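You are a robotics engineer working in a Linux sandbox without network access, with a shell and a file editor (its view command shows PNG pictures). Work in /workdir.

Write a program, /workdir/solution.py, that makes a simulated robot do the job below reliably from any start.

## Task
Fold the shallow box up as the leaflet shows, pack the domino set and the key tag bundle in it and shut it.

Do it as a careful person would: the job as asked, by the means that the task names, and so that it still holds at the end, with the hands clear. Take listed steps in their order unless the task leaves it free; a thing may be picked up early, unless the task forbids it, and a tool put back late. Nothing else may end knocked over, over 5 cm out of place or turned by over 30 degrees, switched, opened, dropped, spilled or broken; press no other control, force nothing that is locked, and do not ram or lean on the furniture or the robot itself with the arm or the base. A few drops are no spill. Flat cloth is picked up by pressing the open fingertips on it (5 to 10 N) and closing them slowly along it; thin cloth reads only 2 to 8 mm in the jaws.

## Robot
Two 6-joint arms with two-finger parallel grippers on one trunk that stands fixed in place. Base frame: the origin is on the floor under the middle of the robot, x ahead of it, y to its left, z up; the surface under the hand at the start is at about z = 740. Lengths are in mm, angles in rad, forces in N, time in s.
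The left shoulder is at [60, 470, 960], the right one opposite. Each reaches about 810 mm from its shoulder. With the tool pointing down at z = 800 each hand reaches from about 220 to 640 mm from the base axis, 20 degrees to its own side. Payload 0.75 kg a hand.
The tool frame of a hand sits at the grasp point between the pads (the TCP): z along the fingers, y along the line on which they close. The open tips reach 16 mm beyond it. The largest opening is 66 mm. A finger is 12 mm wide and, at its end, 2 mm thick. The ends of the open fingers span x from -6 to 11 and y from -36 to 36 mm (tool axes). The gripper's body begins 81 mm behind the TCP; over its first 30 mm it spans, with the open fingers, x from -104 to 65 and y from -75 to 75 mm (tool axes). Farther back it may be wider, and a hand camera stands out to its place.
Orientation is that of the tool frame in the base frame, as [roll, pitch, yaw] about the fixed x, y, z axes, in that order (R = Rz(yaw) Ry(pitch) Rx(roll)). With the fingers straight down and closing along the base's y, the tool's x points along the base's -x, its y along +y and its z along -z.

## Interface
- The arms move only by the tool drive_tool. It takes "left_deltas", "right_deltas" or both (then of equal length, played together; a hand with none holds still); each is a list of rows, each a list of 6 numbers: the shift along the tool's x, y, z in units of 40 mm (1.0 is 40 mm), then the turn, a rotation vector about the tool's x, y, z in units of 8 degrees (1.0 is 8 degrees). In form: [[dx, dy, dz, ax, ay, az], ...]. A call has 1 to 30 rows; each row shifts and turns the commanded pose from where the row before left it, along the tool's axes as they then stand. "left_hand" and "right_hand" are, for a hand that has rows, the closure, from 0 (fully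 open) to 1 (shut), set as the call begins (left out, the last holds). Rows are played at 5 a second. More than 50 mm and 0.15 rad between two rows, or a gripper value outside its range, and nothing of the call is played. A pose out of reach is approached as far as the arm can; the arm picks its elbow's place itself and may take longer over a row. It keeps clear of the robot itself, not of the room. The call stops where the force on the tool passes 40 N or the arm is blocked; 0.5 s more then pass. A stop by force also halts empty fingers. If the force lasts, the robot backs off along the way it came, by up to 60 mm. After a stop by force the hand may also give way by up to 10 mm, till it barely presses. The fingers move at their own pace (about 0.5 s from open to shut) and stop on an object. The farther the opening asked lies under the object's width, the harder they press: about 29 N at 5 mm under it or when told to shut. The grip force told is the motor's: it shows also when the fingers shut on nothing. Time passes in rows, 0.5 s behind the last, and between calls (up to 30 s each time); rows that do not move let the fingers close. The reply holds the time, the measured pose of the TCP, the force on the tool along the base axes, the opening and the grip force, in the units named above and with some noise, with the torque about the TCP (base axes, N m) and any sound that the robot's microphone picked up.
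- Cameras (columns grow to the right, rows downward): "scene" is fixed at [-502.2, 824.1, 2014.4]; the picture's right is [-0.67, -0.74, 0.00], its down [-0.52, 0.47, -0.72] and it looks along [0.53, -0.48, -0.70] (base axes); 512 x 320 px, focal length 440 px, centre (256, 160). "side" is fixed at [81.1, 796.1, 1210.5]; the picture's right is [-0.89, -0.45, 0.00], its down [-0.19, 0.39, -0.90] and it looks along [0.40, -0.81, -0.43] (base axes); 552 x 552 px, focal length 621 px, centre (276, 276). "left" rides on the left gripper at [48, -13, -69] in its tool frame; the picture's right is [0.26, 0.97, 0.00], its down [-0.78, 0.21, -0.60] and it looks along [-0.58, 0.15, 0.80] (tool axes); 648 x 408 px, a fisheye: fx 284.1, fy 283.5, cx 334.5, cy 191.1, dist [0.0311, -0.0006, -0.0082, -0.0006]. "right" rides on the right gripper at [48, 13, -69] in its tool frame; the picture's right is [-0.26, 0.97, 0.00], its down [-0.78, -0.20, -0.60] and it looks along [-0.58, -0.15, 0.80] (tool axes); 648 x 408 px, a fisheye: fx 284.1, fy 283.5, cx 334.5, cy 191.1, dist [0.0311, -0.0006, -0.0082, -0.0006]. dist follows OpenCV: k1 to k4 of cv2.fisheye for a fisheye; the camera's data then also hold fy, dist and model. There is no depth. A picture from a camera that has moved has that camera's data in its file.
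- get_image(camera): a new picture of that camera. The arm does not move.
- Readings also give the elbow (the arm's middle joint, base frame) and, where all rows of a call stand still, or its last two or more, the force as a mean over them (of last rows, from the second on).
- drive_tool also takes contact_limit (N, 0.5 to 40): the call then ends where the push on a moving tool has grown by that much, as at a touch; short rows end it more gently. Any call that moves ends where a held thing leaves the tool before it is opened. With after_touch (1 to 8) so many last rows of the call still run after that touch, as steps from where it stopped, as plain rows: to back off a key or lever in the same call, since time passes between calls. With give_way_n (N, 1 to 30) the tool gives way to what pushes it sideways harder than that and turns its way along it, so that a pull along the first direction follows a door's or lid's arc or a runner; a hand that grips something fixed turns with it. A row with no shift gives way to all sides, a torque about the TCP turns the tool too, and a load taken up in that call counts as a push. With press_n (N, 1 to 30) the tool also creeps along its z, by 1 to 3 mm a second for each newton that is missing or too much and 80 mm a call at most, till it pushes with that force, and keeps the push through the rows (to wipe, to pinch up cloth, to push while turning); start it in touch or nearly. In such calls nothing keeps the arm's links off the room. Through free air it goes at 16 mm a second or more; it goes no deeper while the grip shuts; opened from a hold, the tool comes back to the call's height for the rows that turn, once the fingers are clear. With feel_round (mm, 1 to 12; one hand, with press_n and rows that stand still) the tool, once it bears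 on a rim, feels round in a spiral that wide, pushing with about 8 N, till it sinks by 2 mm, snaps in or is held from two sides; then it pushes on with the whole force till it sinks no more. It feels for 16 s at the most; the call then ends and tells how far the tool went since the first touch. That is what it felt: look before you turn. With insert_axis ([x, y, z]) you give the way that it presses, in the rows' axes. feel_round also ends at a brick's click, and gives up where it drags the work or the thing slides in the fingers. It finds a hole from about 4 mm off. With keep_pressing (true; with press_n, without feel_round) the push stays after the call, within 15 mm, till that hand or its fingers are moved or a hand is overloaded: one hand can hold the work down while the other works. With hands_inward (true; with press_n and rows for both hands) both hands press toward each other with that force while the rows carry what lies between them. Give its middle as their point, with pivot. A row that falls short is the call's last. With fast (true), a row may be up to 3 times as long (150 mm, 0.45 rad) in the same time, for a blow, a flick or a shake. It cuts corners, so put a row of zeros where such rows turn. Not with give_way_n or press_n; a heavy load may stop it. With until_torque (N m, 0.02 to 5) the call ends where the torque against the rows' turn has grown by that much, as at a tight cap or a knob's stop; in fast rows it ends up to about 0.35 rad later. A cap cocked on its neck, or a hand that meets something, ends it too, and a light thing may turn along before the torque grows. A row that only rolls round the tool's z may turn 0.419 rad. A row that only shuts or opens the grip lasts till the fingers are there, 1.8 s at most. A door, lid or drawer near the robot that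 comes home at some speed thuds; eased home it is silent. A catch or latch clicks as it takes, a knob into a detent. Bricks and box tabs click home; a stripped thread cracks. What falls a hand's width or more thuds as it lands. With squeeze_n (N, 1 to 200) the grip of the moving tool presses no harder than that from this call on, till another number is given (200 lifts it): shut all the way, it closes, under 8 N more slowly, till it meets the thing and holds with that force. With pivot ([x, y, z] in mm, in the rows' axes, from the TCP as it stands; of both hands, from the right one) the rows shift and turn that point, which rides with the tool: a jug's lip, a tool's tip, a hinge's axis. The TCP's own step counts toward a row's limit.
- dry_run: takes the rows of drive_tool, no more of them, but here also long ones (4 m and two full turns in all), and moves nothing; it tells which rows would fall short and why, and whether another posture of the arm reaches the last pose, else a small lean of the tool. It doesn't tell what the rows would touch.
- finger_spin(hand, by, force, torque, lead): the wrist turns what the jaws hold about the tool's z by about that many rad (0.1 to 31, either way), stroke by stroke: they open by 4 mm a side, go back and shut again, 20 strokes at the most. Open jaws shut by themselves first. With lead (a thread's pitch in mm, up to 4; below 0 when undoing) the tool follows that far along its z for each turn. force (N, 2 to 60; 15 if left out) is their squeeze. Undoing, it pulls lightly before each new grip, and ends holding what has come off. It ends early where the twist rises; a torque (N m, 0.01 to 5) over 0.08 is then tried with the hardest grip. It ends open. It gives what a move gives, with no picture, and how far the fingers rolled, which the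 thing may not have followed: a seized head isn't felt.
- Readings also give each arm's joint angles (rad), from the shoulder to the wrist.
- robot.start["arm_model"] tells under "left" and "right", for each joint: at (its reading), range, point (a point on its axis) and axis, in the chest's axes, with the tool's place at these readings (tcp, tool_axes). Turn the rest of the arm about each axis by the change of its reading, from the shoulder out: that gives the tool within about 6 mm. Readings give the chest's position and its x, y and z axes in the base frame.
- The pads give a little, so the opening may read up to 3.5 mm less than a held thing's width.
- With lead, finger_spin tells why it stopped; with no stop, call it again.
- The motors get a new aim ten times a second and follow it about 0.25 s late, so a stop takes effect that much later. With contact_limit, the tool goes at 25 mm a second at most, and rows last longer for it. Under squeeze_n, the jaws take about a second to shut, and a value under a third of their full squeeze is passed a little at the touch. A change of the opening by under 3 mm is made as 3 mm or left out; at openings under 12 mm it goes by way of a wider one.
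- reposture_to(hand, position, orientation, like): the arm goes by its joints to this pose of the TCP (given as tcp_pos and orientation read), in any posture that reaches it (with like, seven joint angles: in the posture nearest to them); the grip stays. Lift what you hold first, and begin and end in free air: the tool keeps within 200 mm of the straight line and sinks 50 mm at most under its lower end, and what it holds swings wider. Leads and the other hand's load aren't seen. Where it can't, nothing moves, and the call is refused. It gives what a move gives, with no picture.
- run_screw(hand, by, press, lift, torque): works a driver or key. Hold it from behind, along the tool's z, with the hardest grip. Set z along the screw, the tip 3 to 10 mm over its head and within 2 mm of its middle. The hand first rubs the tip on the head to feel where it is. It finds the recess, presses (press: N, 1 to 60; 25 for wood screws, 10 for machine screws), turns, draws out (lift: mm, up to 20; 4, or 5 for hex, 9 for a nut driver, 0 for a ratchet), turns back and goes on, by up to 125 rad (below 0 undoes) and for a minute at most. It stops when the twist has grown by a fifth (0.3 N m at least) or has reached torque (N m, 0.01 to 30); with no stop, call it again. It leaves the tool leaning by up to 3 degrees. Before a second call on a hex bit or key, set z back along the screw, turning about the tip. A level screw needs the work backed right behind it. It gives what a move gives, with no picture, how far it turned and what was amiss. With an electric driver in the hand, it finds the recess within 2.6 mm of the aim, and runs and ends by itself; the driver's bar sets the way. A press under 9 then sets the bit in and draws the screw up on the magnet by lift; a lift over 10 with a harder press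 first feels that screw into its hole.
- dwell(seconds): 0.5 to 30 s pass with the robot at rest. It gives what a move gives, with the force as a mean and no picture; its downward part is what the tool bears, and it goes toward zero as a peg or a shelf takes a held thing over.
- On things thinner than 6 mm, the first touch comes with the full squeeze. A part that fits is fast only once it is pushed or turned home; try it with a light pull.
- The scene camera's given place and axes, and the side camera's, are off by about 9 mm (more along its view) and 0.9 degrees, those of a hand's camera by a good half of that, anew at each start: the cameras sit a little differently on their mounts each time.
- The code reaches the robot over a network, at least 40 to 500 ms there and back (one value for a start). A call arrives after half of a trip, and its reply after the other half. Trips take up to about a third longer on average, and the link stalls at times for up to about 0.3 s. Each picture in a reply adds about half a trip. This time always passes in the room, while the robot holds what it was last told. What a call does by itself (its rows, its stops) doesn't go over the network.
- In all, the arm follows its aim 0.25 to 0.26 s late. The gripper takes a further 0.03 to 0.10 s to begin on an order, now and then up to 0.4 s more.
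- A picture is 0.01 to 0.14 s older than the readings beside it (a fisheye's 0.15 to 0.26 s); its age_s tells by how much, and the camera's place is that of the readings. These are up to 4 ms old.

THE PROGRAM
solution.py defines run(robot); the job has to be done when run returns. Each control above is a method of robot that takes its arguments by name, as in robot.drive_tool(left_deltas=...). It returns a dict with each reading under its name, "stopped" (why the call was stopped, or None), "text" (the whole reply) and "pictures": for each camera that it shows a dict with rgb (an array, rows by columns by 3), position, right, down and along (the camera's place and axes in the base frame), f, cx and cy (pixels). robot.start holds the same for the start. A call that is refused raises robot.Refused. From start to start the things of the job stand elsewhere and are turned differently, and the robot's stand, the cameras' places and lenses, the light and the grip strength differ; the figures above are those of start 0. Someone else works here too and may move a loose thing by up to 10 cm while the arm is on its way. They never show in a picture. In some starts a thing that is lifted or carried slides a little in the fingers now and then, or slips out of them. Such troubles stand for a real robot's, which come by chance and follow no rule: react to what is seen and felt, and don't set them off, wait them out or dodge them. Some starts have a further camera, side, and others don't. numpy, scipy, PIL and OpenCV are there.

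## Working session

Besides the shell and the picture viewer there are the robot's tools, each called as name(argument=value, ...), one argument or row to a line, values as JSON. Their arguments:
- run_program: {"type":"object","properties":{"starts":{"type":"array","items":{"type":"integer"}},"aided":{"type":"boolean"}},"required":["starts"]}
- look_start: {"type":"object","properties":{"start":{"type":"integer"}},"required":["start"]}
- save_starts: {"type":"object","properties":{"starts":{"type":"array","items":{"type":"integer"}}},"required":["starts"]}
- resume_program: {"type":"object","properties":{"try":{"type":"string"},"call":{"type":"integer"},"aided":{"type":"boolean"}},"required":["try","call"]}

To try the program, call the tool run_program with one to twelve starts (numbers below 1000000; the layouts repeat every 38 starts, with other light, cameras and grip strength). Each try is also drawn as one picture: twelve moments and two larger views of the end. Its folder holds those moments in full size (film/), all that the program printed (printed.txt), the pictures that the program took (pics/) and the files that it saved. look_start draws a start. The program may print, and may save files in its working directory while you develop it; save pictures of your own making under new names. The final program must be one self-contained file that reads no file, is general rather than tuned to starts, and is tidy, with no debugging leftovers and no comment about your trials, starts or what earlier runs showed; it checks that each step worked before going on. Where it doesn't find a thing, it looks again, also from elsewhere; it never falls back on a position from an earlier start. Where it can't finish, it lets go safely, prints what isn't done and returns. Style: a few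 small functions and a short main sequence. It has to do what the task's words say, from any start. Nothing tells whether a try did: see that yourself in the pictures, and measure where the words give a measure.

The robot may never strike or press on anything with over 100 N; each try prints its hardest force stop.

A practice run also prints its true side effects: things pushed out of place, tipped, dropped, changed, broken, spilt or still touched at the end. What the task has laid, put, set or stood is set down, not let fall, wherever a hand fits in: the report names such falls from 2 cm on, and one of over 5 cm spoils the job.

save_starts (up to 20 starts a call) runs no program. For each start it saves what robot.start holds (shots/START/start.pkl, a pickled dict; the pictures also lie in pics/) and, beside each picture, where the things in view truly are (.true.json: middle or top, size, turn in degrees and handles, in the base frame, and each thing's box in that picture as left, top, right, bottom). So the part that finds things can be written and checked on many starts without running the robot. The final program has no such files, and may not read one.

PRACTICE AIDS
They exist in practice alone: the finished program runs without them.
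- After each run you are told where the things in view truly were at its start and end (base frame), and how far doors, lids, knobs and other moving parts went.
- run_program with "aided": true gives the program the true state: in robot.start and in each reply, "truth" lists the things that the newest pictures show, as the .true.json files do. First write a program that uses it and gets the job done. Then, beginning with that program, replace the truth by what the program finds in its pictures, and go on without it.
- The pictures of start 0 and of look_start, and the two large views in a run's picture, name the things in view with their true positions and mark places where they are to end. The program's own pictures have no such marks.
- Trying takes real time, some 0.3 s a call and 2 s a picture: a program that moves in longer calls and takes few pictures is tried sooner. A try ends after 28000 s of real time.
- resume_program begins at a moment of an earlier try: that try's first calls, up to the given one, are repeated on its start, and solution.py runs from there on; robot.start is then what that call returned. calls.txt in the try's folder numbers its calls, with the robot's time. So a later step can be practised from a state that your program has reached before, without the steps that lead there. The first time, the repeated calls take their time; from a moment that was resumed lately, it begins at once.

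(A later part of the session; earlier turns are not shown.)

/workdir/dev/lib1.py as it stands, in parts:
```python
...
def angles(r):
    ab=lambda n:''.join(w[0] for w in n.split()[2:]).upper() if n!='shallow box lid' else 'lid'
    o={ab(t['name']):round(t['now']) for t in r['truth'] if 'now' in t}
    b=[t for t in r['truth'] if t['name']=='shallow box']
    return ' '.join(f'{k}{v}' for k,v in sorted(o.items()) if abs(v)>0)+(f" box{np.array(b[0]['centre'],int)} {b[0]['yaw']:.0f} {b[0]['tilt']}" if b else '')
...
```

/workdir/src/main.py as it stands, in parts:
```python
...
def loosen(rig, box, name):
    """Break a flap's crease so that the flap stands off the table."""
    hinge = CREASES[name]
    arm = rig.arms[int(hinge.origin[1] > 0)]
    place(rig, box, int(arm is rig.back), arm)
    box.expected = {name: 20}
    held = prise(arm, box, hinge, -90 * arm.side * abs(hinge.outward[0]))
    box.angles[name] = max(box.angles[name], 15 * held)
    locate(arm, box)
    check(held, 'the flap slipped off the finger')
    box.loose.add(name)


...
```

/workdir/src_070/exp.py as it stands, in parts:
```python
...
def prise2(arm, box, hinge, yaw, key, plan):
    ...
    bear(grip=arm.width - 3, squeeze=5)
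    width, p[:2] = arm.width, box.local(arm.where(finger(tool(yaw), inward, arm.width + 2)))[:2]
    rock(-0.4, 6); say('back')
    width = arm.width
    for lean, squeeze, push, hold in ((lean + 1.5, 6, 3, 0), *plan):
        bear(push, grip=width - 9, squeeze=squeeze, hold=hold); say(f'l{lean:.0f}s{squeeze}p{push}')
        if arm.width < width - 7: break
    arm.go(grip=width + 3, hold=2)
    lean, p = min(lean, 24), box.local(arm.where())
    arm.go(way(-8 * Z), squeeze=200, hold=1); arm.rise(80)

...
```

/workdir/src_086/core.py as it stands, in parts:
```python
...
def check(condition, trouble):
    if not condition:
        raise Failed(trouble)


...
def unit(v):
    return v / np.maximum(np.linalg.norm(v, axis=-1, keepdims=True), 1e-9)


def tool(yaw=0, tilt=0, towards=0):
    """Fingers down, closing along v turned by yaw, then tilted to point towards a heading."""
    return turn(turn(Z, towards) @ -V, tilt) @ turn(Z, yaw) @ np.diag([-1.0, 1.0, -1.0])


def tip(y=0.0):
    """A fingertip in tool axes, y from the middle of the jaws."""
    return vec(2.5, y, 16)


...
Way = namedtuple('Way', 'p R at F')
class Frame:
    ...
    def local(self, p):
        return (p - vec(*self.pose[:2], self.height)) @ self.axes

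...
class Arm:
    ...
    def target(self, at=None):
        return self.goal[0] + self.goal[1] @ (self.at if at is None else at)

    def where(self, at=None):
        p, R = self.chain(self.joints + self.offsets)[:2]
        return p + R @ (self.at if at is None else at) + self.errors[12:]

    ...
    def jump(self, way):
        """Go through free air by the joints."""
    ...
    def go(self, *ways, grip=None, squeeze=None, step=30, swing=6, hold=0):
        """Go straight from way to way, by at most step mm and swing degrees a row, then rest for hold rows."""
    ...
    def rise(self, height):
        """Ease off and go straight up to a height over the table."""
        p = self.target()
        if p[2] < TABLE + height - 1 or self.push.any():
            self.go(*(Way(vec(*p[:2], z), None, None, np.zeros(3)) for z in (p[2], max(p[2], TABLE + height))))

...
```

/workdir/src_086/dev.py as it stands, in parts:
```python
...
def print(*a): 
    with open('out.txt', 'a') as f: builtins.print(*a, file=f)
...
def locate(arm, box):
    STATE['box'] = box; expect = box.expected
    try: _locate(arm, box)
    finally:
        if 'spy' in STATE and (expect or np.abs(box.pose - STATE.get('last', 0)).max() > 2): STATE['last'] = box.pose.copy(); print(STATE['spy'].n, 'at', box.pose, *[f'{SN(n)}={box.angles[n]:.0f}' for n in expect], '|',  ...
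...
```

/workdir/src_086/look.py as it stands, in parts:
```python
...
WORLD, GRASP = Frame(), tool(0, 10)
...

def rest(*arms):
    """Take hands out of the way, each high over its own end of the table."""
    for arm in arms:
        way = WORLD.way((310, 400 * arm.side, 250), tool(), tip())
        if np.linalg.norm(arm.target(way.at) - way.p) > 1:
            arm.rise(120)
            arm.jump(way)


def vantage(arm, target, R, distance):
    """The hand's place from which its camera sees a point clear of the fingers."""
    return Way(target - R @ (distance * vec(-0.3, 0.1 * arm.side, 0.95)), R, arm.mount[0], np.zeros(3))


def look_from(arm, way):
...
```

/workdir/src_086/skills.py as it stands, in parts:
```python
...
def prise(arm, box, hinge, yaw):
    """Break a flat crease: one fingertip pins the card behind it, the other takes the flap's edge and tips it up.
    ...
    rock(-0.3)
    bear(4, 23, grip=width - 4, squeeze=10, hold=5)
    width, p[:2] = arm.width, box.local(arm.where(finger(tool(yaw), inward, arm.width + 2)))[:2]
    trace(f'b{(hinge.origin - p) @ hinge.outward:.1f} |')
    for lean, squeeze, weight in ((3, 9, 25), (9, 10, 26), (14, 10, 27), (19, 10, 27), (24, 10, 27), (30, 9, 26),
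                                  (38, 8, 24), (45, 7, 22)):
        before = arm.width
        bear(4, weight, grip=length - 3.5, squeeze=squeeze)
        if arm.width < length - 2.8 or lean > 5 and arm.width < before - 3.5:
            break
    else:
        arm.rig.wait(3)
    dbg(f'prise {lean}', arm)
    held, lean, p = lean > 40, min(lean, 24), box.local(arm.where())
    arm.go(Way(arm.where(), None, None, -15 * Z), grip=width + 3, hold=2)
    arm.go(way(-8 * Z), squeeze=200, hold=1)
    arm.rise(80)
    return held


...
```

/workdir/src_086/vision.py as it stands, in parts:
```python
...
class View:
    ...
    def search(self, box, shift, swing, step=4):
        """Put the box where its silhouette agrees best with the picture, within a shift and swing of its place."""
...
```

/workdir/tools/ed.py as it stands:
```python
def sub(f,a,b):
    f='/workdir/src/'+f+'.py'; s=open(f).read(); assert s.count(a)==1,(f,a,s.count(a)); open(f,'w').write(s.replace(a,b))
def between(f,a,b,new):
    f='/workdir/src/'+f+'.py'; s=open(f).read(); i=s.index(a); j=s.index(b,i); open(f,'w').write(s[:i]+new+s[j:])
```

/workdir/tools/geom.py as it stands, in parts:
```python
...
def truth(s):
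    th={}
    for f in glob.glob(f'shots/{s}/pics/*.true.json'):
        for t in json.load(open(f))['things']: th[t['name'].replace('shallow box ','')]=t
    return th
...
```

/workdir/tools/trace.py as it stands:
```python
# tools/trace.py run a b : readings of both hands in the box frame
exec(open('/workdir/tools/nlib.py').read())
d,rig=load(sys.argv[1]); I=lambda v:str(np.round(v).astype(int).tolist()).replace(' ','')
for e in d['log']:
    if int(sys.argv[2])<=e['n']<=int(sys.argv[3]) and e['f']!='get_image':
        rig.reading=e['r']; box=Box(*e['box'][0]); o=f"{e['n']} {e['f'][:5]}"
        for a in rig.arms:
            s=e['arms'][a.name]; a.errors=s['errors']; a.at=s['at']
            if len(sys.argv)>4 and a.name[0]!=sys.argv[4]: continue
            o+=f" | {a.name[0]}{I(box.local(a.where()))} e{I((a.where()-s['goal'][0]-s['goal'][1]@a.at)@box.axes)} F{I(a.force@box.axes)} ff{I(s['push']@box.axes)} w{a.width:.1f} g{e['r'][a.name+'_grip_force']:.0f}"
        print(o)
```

```bash
cd /workdir && for s in 29 4; do echo "### $s"; grep -vE "RETRY|^== [01]" runs/087_start$s/out.txt | sed 's/ | d\[/ d[/; s/ \+/ /g' | cut -c1-235 | head -32; done
```

```text
### 29
cal 12 of 16 miss 0.33 0.6 [447.1 -24.2 -22.7] [1.1 0.4 -0.5 -3.9 0.7 0.3] [0.8 -0.1 -0.1 -2.1 -0.1 2.2]
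cal 18 of 16 miss 0.31 0.61 [445.7 -24.9 -22.9] [1.3 0.2 -0.3 -4 0.9 0.8] [0.9 -0.1 -0.1 -2.1 -0.1 2.2]
edge 308.0 flip -1.0
76 domino set [488 377.7 22.2] [0 1 0 1 1 1] 
86 grasp r[-119,387,11] e[-1,0,-1] F[0,-1,4] w44 
104 down r[-182,416,11] e[-1,1,1] F[-1,0,6] w44 
117 key tag bundle [573 -339 0] [1 0 1 1 1 1] 
127 grasp l[240,-240,14] e[0,0,2] F[-1,0,5] w39 
145 down l[153,-377,13] e[0,0,3] F[-4,-2,15] w39 
== 2 loosen s+ 149
153 at [444.7 -24.3 -22.9] d[-1 0.6 -0] 
w24 F[9,4,16] e[1,-6] w20 F[1,6,13] e[2,4] 186 at [406.2 -76.1 -0.2] d[-0.5 -0.2 -0.3] 
w21 F[3,6,13] e[3,4] 205 at [403 -90.8 -0.6] d[0.3 0.1 -0.7] 
-30 -35 -35 -37 42 10.7/12 10.3/22 -30 7.5/22 b8.0 | 6.8/17 6.4/18 6.0/20 5.6/23 5.2/23 4.4/24 -1.8/21 230 prise 38 l[62,-59,1] e[-6,-1,-1] F[6,0,21] w48 LS16
238 at [398.7 -90.9 -1.7] s+=15 d[-0 -0 -0.8] 
-27 -26 -27 -29 37 6.8/15 6.8/16 15 -29 3.6/24 b6.2 | 2.1/18 1.3/21 0.9/21 0.5/24 -1.4/21 -2.2/21 -3.0/20 272 prise 38 l[66,-59,2] e[-4,1,1] F[9,1,20] w47 LS61
280 at [394 -90.4 -3.4] s+=25 d[0.3 -0.5 -0.4] LS28
w23 F[8,0,15] e[4,-2] w15 F[-9,-1,19] e[1,-1] 320 at [398.5 -85.9 1.9] d[0.8 -1 -0.2] 
-26 -27 -28 -27 -32 40 -1.8/18 -0.3/13 23 20 -8 -29 -3.4/24 b7.2 | -3.0/17 343 prise 3 l[68,-60,3] e[-2,-1,0] F[6,0,17] w47 LS36
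351 at [395.9 -86.3 0.9] s+=27 d[1.2 -0.4 -0.1] LS28
-27 -33 -30 -28 -29 39 -1.0/17 0.9/15 21 21 21 23 -23 -3.4/26 b5.6 | -3.4/18 384 prise 3 l[69,-59,3] e[-2,0,0] F[7,1,18] w46 LS34
392 at [392.3 -86.1 0.3] s+=27 d[0.6 -0.2 -0.8] LS28
w16 F[-9,2,19] e[3,-1] 419 at [399.6 -84.7 0.6] d[0.9 0.2 -0.4] 
-29 -33 -33 -28 -29 35 -1.4/17 0.5/15 24 25 -24 -2.6/27 b8.3 | -4.9/17 441 prise 3 l[66,-59,4] e[-2,1,0] F[9,1,17] w45 LS42
449 at [396.8 -84.8 -0.1] s+=27 d[1.1 0.1 -0.2] LS28
-28 -34 -28 -5 -1 35 -2.2/18 -0.7/12 22 24 21 23 -27 -4.6/26 b5.8 | -3.0/18 482 prise 3 l[69,-58,3] e[-2,0,0] F[7,0,18] w47 LS34
490 at [391.8 -85.7 -1.1] s+=26 d[0.1 -0.8 -0.2] LS28
w16 F[-10,2,20] e[2,-1] 517 at [401.6 -85.1 -0.5] d[-0.1 -0.2 -0.6] 
-30 -31 -30 -28 13 -1.8/15 -0.3/14 21 23 -26 -3.8/24 b7.2 | -3.4/19 539 prise 3 l[68,-59,4] e[-1,0,1] F[8,1,19] w46 LS36
547 at [398.6 -85.2 -1.6] s+=28 d[0.9 -0.3 -0.6] LS28
-29 -31 -27 -24 36 -1.4/17 0.5/13 24 -26 -2.2/27 b8.2 | -3.0/17 576 prise 3 l[66,-60,3] e[-2,0,0] F[7,1,17] w47 LS38
584 at [394.9 -84.8 -2.4] s+=27 d[1.2 0.1 -0.5] LS28
### 4
cal 12 of 17 miss 0.24 0.41 [452.3 -53.4 29.4] [1.3 0 -0 -4.3 -0.5 4.3] [0.5 0.6 -0.7 -1.2 -1 -0.5]
cal 19 of 17 miss 0.31 0.41 [453.7 -54.1 29.4] [1.2 -0.1 0 -4.3 -0.5 4.2] [0.5 0.5 -0.8 -1.2 -1 -0.5]
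edge 264.0 flip 1.0
74 domino set [595.5 -370.4 16.4] [1 1 1 1 1 1] 
90 key tag bundle [480 358.7 69.1] [0 0 0 1 1 1] 
100 grasp l[226,347,12] e[0,0,0] F[1,-1,5] w40 
118 down l[225,427,12] e[0,0,2] F[-3,3,11] w40 
== 2 loosen s+ 122
126 at [452.8 -54.1 29.5] d[-0.9 0.1 0.1] 
w19 F[-12,2,21] e[-2,-8] w22 F[5,3,12] e[2,4] 158 at [428.2 -106.1 -3.4] d[-0.4 0.1 0.2] 
w23 F[9,0,16] e[3,-1] w21 F[7,1,12] e[2,2] 191 at [411.6 -106.9 0.4] d[-2.1 -0.7 0] 
-29 -29 -32 -28 25 10.0/15 10.0/20 -31 8.2/23 b8.2 | 7.1/16 6.9/19 6.4/21 6.1/23 5.6/23 4.8/21 -6.1/14 216 prise 38 r[61,-59,-1] e[-7,0,-2] F[7,1,14] w44 RS17
224 at [407 -107 -0.9] s+=15 d[-0.6 -0.8 0.7] 
w15 F[-10,-3,22] e[2,0] 250 at [414.3 -105.3 -0.4] d[-0.3 -0.1 0.2] 
-29 -28 -31 -27 -29 41 4.8/17 4.8/15 20 21 0 -29 0.9/25 b4.9 | 0.1/17 -0.4/20 -0.9/22 -1.2/23 -1.7/23 -2.5/22 -3.3/21 280 prise 38 r[68,-58,3] e[-3,0,2] F[7,2,21] w46 RS61
288 at [412.4 -105 -1.4] s+=27 d[0.8 -0.8 0.2] RS26
-33 -26 -28 -30 37 -2.5/16 -3.3/14 20 20 19 -27 -4.0/26 b6.3 | -3.8/18 318 prise 3 r[70,-58,4] e[-1,0,1] F[7,1,18] w46 RS36
326 at [408.6 -105.7 -1.9] s+=27 d[-1 -0.6 0.7] RS29
w15 F[-9,-1,20] e[2,0] 353 at [415 -104.6 -1.4] d[-0.7 -0.5 0.2] 
-28 -32 -30 -29 -26 35 -1.2/17 0.9/14 20 21 22 20 -28 -2.5/26 b7.0 | -4.8/19 377 prise 3 r[68,-58,4] e[-1,1,1] F[6,0,19] w45 RS40
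385 at [413.1 -105.2 -2.3] s+=28 d[0.4 -1.1 0.3] RS29
-28 -33 -30 -31 -31 37 -1.7/18 0.1/13 20 23 20 7 -28 -3.3/22 b6.9 | -3.3/17 417 prise 3 r[68,-58,3] e[-1,1,1] F[8,2,17] w46 RS36
425 at [410 -105.6 -3] s+=27 d[-0.7 -1.5 0.6] RS29
w23 F[9,2,16] e[2,-1] w15 F[-10,-1,22] e[3,-1] 466 at [413.1 -103.4 1.2] d[-0.6 -1.2 -0.2] 
-29 -26 -29 -28 30 -1.2/17 0.1/14 21 12 -29 -2.7/22 b7.1 | -5.1/18 487 prise 3 r[68,-58,3] e[-2,0,0] F[8,1,18] w45 RS42
495 at [409.9 -103.8 0.3] s+=27 d[-0.7 -0.6 -0.1] RS29
-26 -39 -33 -34 24 -2.2/16 -0.4/14 19 -21 -4.8/28 b8.1 | -3.0/16 524 prise 3 r[67,-59,4] e[-1,0,0] F[9,1,16] w47 RS39
532 at [403.7 -103.8 -1.2] s+=28 d[0.1 -0.7 0.4] RS29
w16 F[-10,0,22] e[3,-2] 559 at [413.5 -102.3 -0.8] d[-0.2 -0.2 -0.2] 
-33 -29 -32 -28 -28 37 -2.2/16 -0.4/14 19 20 19 -25 -2.7/26 b7.4 | -3.8/17 582 prise 3 r[68,-58,3] e[-1,0,0] F[7,1,17] w46 RS37
590 at [411.1 -103.5 -1.5] s+=28 d[0.5 -0.4 0.1] RS29
FAILED 594 the flap slipped off the finger
```

```bash
cd /workdir && cat > tools/prises.py <<'E'
import re,glob,sys,collections
names={'s+':('RS','LS'),'s-':('LS','RS'),'w+':('RLW','LLW'),'w-':('LLW','RLW'),'inner':('IW','IW'),'flap':('LF','LF')}
res=collections.defaultdict(list)
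for f in sorted(sum([glob.glob(f'/workdir/runs/{r}_start*/out.txt') for r in sys.argv[1:]],[])):
    L=open(f).read().split('\n'); flip=any('flip -1' in l for l in L); truth={}; step=None; last=None
    for l in L:
        if l.startswith('=='): step=l.split()[3] if 'loosen' in l else None
        for k,v in re.findall(r'(?<= )([A-Za-z]{2,3})(-?\d+)(?= |$)',l): truth[k]=int(v)
        if step and 'prise' in l: last=(int(l.split('prise')[1].split()[0]),truth.get(names[step][flip],0))
        m=step and last and re.search(re.escape(step)+r'=(-?\d+)',l)
        if m: res[step].append(f"{last[0]}:{last[1]}>{truth.get(names[step][flip],0)}~{m.group(1)}"); last=None
for k,v in res.items(): print(k,' '.join(v))
E
python tools/prises.py 086 087
```

```text
s+ 45:48>24~23 38:12>12~11 45:66>36~31 45:48>24~25 45:52>26~24 38:16>16~15 38:61>28~25 3:36>28~27 3:34>28~27 3:42>28~27 3:34>28~26 3:36>28~28 3:38>28~27 38:15>15~15 45:68>37~33 38:17>17~15 38:61>26~27 3:36>29~27 3:40>29~28 3:36>29~27 3:42>29~27 3:39>29~28 3:37>29~28 24:5>5~5 45:56>29~28 45:54>27~25 45:53>27~25
s- 3:0>0~4 3:0>0~2 45:48>23~24 14:0>0~14 19:4>4~15 45:54>28~28 45:59>31~22 45:47>22~23 45:47>23~21 45:50>25~25 45:58>30~21 45:52>26~27
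inner 45:40>18~19 45:45>21~21 45:45>22~21 45:40>17~17 45:46>21~19 45:46>20~20 45:40>18~17 45:41>19~19
w+ 30:12>12~14 45:63>34~32 30:10>10~12 45:64>35~32 45:55>29~28 45:53>27~26 38:15>15~16 45:67>34~30 45:52>26~26 45:57>29~31 45:58>30~29
w- 38:11>11~16 45:62>33~33 24:5>5~14 45:52>26~26 45:57>30~19 45:51>25~26 19:3>3~15 45:50>25~25 45:51>25~26 45:61>32~17 45:54>28~28
flap 45:51>26~20 38:11>11~10 45:60>32~25 9:0>0~1 45:51>26~24 45:48>24~24 45:48>23~22 45:50>25~22 45:53>26~22 45:51>26~24
```

```bash
cd /workdir && sed -n '/== 14/,/== 17/p' runs/087_start10/out.txt | cut -c1-200; python tools/trace.py 087_start10 712 745 | cut -c1-190; sed -n '715,742p' runs/087_start10/calls.txt | cut -c1-200
```

```text
== 14 raise_flap w+ 657
165/3 677 swept l[37,231,10] e[-6,-4,-4] F[1,-1,2] w0  RLW171
683 at [401.5 -82.5 -0] w+=103 | d[-0.3 -0.1 -0.4] RLW102
== 15 raise_flap w- 683
164/4 694 swept l[-40,239,11] e[4,4,-2] F[-2,1,3] w0  LLW166
700 at [400.3 -82.4 -0.2] w-=97 | d[-1.4 -0 -0.6] LLW99
== 16 raise_flap flap 700
107/1 711 swept l[0,275,32] e[0,-1,0] F[-1,3,1] w0  LF111
717 at [401.3 -82.8 -0.2] flap=66 | d[-0.5 0.6 -0.6] LF65
== 17 fold_back_ear 1 717
712 drive | r[-16,156,6] e[-2,-1,-1] F[1,3,21] ff[0,0,-21] w0.0 g16 | l[3,336,71] e[3,1,0] F[2,-1,-1] ff[0,0,0] w0.0 g17
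713 drive | r[-16,156,6] e[-2,-1,-1] F[1,3,22] ff[0,0,-21] w0.0 g16 | l[0,336,108] e[0,1,-2] F[1,1,-2] ff[0,0,0] w0.0 g16
714 repos | r[-16,156,6] e[-2,-1,-1] F[3,4,21] ff[0,0,-21] w0.0 g16 | l[-67,235,143] e[-67,-100,33] F[-2,1,0] ff[0,0,0] w0.0 g16
715 drive | r[-16,156,6] e[-2,-1,-1] F[1,3,21] ff[0,0,-21] w0.0 g16 | l[-60,236,143] e[0,1,3] F[-1,1,0] ff[0,0,0] w65.9 g0
716 dwell | r[-16,156,6] e[-2,-1,-1] F[1,4,22] ff[0,0,-21] w0.0 g16 | l[-59,236,143] e[1,1,3] F[-2,1,0] ff[0,0,0] w65.9 g0
718 repos | r[-17,156,6] e[-2,-1,-1] F[1,2,21] ff[0,0,-21] w0.0 g16 | l[-61,236,143] e[0,1,3] F[-2,2,0] ff[0,0,0] w65.9 g0
719 drive | r[-17,156,6] e[-2,-1,-1] F[1,3,21] ff[0,0,-21] w0.0 g16 | l[-61,236,143] e[-1,1,3] F[-2,2,0] ff[0,0,0] w65.9 g0
720 dwell | r[-17,156,6] e[-2,-1,-1] F[1,3,21] ff[0,0,-21] w0.0 g16 | l[-60,235,144] e[0,0,4] F[-1,1,0] ff[0,0,0] w65.9 g0
722 drive | r[-15,159,116] e[0,1,-4] F[0,0,-1] ff[0,0,0] w0.0 g16 | l[-60,236,143] e[0,0,3] F[-1,1,-1] ff[0,0,0] w65.9 g0
724 drive | r[-15,159,118] e[0,0,2] F[0,0,-1] ff[0,0,0] w0.0 g16 | l[-60,236,143] e[0,0,0] F[-1,1,0] ff[0,0,0] w65.9 g0
725 drive | r[-15,160,121] e[0,1,1] F[0,2,-1] ff[0,0,0] w0.0 g16 | l[-60,236,143] e[0,0,0] F[-1,1,0] ff[0,0,0] w65.9 g0
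726 drive | r[-14,160,122] e[1,1,2] F[2,2,-1] ff[0,0,0] w0.0 g16 | l[-60,236,144] e[0,0,1] F[-1,1,0] ff[0,0,0] w65.9 g0
728 drive | r[-14,161,124] e[0,1,2] F[1,0,-1] ff[0,0,0] w0.0 g16 | l[-60,236,144] e[0,0,0] F[0,2,0] ff[0,0,0] w65.9 g0
729 drive | r[-14,161,124] e[0,1,2] F[1,1,0] ff[0,0,0] w0.0 g16 | l[-60,236,143] e[0,0,-1] F[-1,1,1] ff[0,0,0] w65.9 g0
731 drive | r[-15,162,126] e[-1,1,1] F[2,2,-1] ff[0,0,0] w0.0 g16 | l[-60,235,143] e[0,-1,1] F[0,1,0] ff[0,0,0] w65.9 g0
732 drive | r[-14,161,126] e[0,0,1] F[1,1,-1] ff[0,0,0] w0.0 g16 | l[-60,235,143] e[0,-1,1] F[-1,0,0] ff[0,0,0] w65.9 g0
734 drive | r[-14,161,126] e[0,0,0] F[1,1,0] ff[0,0,0] w0.0 g16 | l[-60,235,143] e[0,0,0] F[0,0,0] ff[0,0,0] w65.9 g0
735 drive | r[-14,161,126] e[0,0,0] F[2,1,0] ff[0,0,0] w0.0 g16 | l[-60,235,143] e[0,0,0] F[0,1,1] ff[0,0,0] w65.9 g0
736 repos | r[-14,161,126] e[0,0,0] F[0,1,-1] ff[0,0,0] w0.0 g16 | l[-90,482,250] e[-30,246,106] F[3,0,0] ff[0,0,0] w65.9 g0
738 drive | r[-14,161,127] e[0,0,1] F[1,1,-1] ff[0,0,0] w0.0 g16 | l[-91,482,249] e[-1,0,0] F[2,0,1] ff[0,0,0] w65.9 g0
739 repos | r[-85,-315,250] e[-71,-475,124] F[2,1,0] ff[0,0,0] w0.0 g16 | l[-91,481,250] e[-1,0,0] F[0,0,-1] ff[0,0,0] w65.9 g0
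740 drive | r[-86,-316,249] e[2,1,-1] F[1,1,0] ff[0,0,0] w0.0 g16 | l[-91,482,249] e[-2,0,0] F[1,0,-1] ff[0,0,0] w65.9 g0
741 repos | r[-86,-316,249] e[2,1,-1] F[2,2,0] ff[0,0,0] w0.0 g16 | l[-91,482,249] e[-2,0,0] F[1,-1,-1] ff[0,0,0] w65.9 g0
742 repos | r[-86,-316,250] e[2,1,0] F[1,0,0] ff[0,0,0] w0.0 g16 | l[-62,237,144] e[32,-246,-106] F[-2,1,0] ff[0,0,0] w65.9 g0
743 drive | r[-86,-316,250] e[2,1,0] F[2,0,0] ff[0,0,0] w0.0 g16 | l[-62,236,143] e[-2,1,3] F[-1,2,1] ff[0,0,0] w65.9 g0
744 dwell | r[-87,-317,250] e[2,0,0] F[1,1,0] ff[0,0,0] w0.0 g16 | l[-62,236,143] e[-2,1,3] F[-1,2,1] ff[0,0,0] w65.9 g0
715 1039.6 s drive_tool
716 1040.8 s dwell
717 1041.1 s get_image
718 1042.5 s reposture_to
719 1043.5 s drive_tool
720 1044.7 s dwell
721 1045.0 s get_image
722 1047.3 s drive_tool
723 1047.9 s get_image
724 1049.6 s drive_tool
725 1050.8 s drive_tool
726 1052.6 s drive_tool
727 1053.4 s get_image
728 1055.1 s drive_tool
729 1057.0 s drive_tool
730 1057.7 s get_image
731 1059.4 s drive_tool
732 1061.2 s drive_tool
733 1062.1 s get_image
734 1063.8 s drive_tool
735 1065.6 s drive_tool
736 1067.3 s reposture_to
737 1067.9 s get_image
738 1069.6 s drive_tool
739 1071.6 s reposture_to
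740 1073.2 s drive_tool
741 1074.2 s reposture_to
742 1075.8 s reposture_to
```

```bash
cd /workdir && grep -B3 -A6 "not between" runs/087_start[56]/out.txt | cut -c20-170; python - <<'E'
exec(open('tools/ed.py').read())
sub('skills','''        if arm.width < length - 2.8 or lean > 5 and arm.width < before - 3.5:
            break
''','''        held = arm.width > before - 3.3
        if not held or arm.width < length - 2.8:
            break
''')
sub('skills','''    held, lean, p = lean > 40, min(lean, 24), box.local(arm.where())''','''    lean, p = min(lean, 24), box.local(arm.where())''')
between('main','''    box.expected = {name: 20}''','''    box.loose.add(name)''','''    box.expected = {name: 10}
    if prise(arm, box, hinge, -90 * arm.side * abs(hinge.outward[0])):
        box.angles[name], box.expected[name] = 15, 25
    locate(arm, box)
    check(box.angles[name] > 14.5, 'the flap slipped off the finger')
''')
between('look','def rest(*arms):','def vantage(','''def rest(*arms):
    """Take hands out of the way, the upper one first, each high over its own end of the table."""
    for arm in sorted(arms, key=lambda arm: -arm.target()[2]):
        way = WORLD.way((310, 400 * arm.side, 250), tool(), tip())
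        if np.linalg.norm(arm.target(way.at) - way.p) > 1:
            arm.rise(120)
            try:
                arm.jump(way)
            except Failed:      # the other hand is too near for a move by the joints
                arm.go(Way(arm.target() + 100 * unit(way.p - arm.target()), None, None, np.zeros(3)))
                arm.jump(way)


''')
E
sed -n '/^def loosen/,/^def raise_flap/p' src/main.py; tools/build.sh "dict(tries=8)"
```

```text
.txt-== 20 pack key tag bundle 931
.txt-941 key tag bundle off [13.9 410.6 2]  
.txt-951 grasp l[11,446,10] e[-2,1,-2] F[-1,1,1] w0  
.txt:952 RETRY the key tag bundle is not between the fingers r[-87,-388,249] e[1,1,-1] F[2,1,1] w66 l[11,446,10] e[-2,1,-2] F[-1,1,1] w0  
.txt-971 key tag bundle off [4.5 476.5 -0]  
.txt-981 grasp l[4,510,12] e[0,0,0] F[0,0,7] w40  
.txt-999 down l[-1,31,16] e[-1,-3,3] F[1,0,3] w40  
.txt-1008 key tag bundle off [1.3 -3 -1.7]  
.txt-== 21 shut_lid 1010
.txt-1019 clamp r[0,-77,28] e[0,1,2] F[0,0,5] w8  

.txt-== 1 lay_ready key tag bundle 131
.txt-145 key tag bundle [466.5 399.5 -45] [1 1 1 1 0 1]  
.txt-155 grasp l[44,394,12] e[1,-1,0] F[1,-1,1] w0  
.txt:156 RETRY the key tag bundle is not between the fingers r[-236,-370,248] e[0,0,-2] F[0,0,-1] w66 l[44,394,12] e[1,-1,0] F[1,-1,1] w0  
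.txt-174 key tag bundle [409.4 432.6 -43.8] [1 1 1 1 1 1]  
.txt-== 2 loosen s+ 175
.txt-179 at [485 2.5 8.9] | d[-0.5 -0 -0.1] 
.txt-w17 F[-9,0,18] e[-1,-4] w22 F[5,4,14] e[2,3] 210 at [419.2 -83 -7.9] | d[0.8 0.4 -0.9] 
.txt-w24 F[9,1,16] e[2,-2] w22 F[5,5,13] e[3,3] 243 at [400.8 -83.1 -0.3] | d[-0.6 0.3 -0.2] 
.txt--36 -29 -26 -30 -32 42 11.8/15 15.3/26 -0 -7 -33 9.6/24 b7.2 | 8.8/16 8.3/19 8.0/21 7.4/23 6.9/26 6.1/23 4.2/21 2.3/21 274 prise 45 r[64,-57,0] e[
def loosen(rig, box, name):
    """Break a flap's crease so that the flap stands off the table."""
    hinge = CREASES[name]
    arm = rig.arms[int(hinge.origin[1] > 0)]
    place(rig, box, int(arm is rig.back), arm)
    box.expected = {name: 10}
    if prise(arm, box, hinge, -90 * arm.side * abs(hinge.outward[0])):
        box.angles[name], box.expected[name] = 15, 25
    locate(arm, box)
    check(box.angles[name] > 14.5, 'the flap slipped off the finger')
    box.loose.add(name)


def raise_flap(rig, box, name):
```

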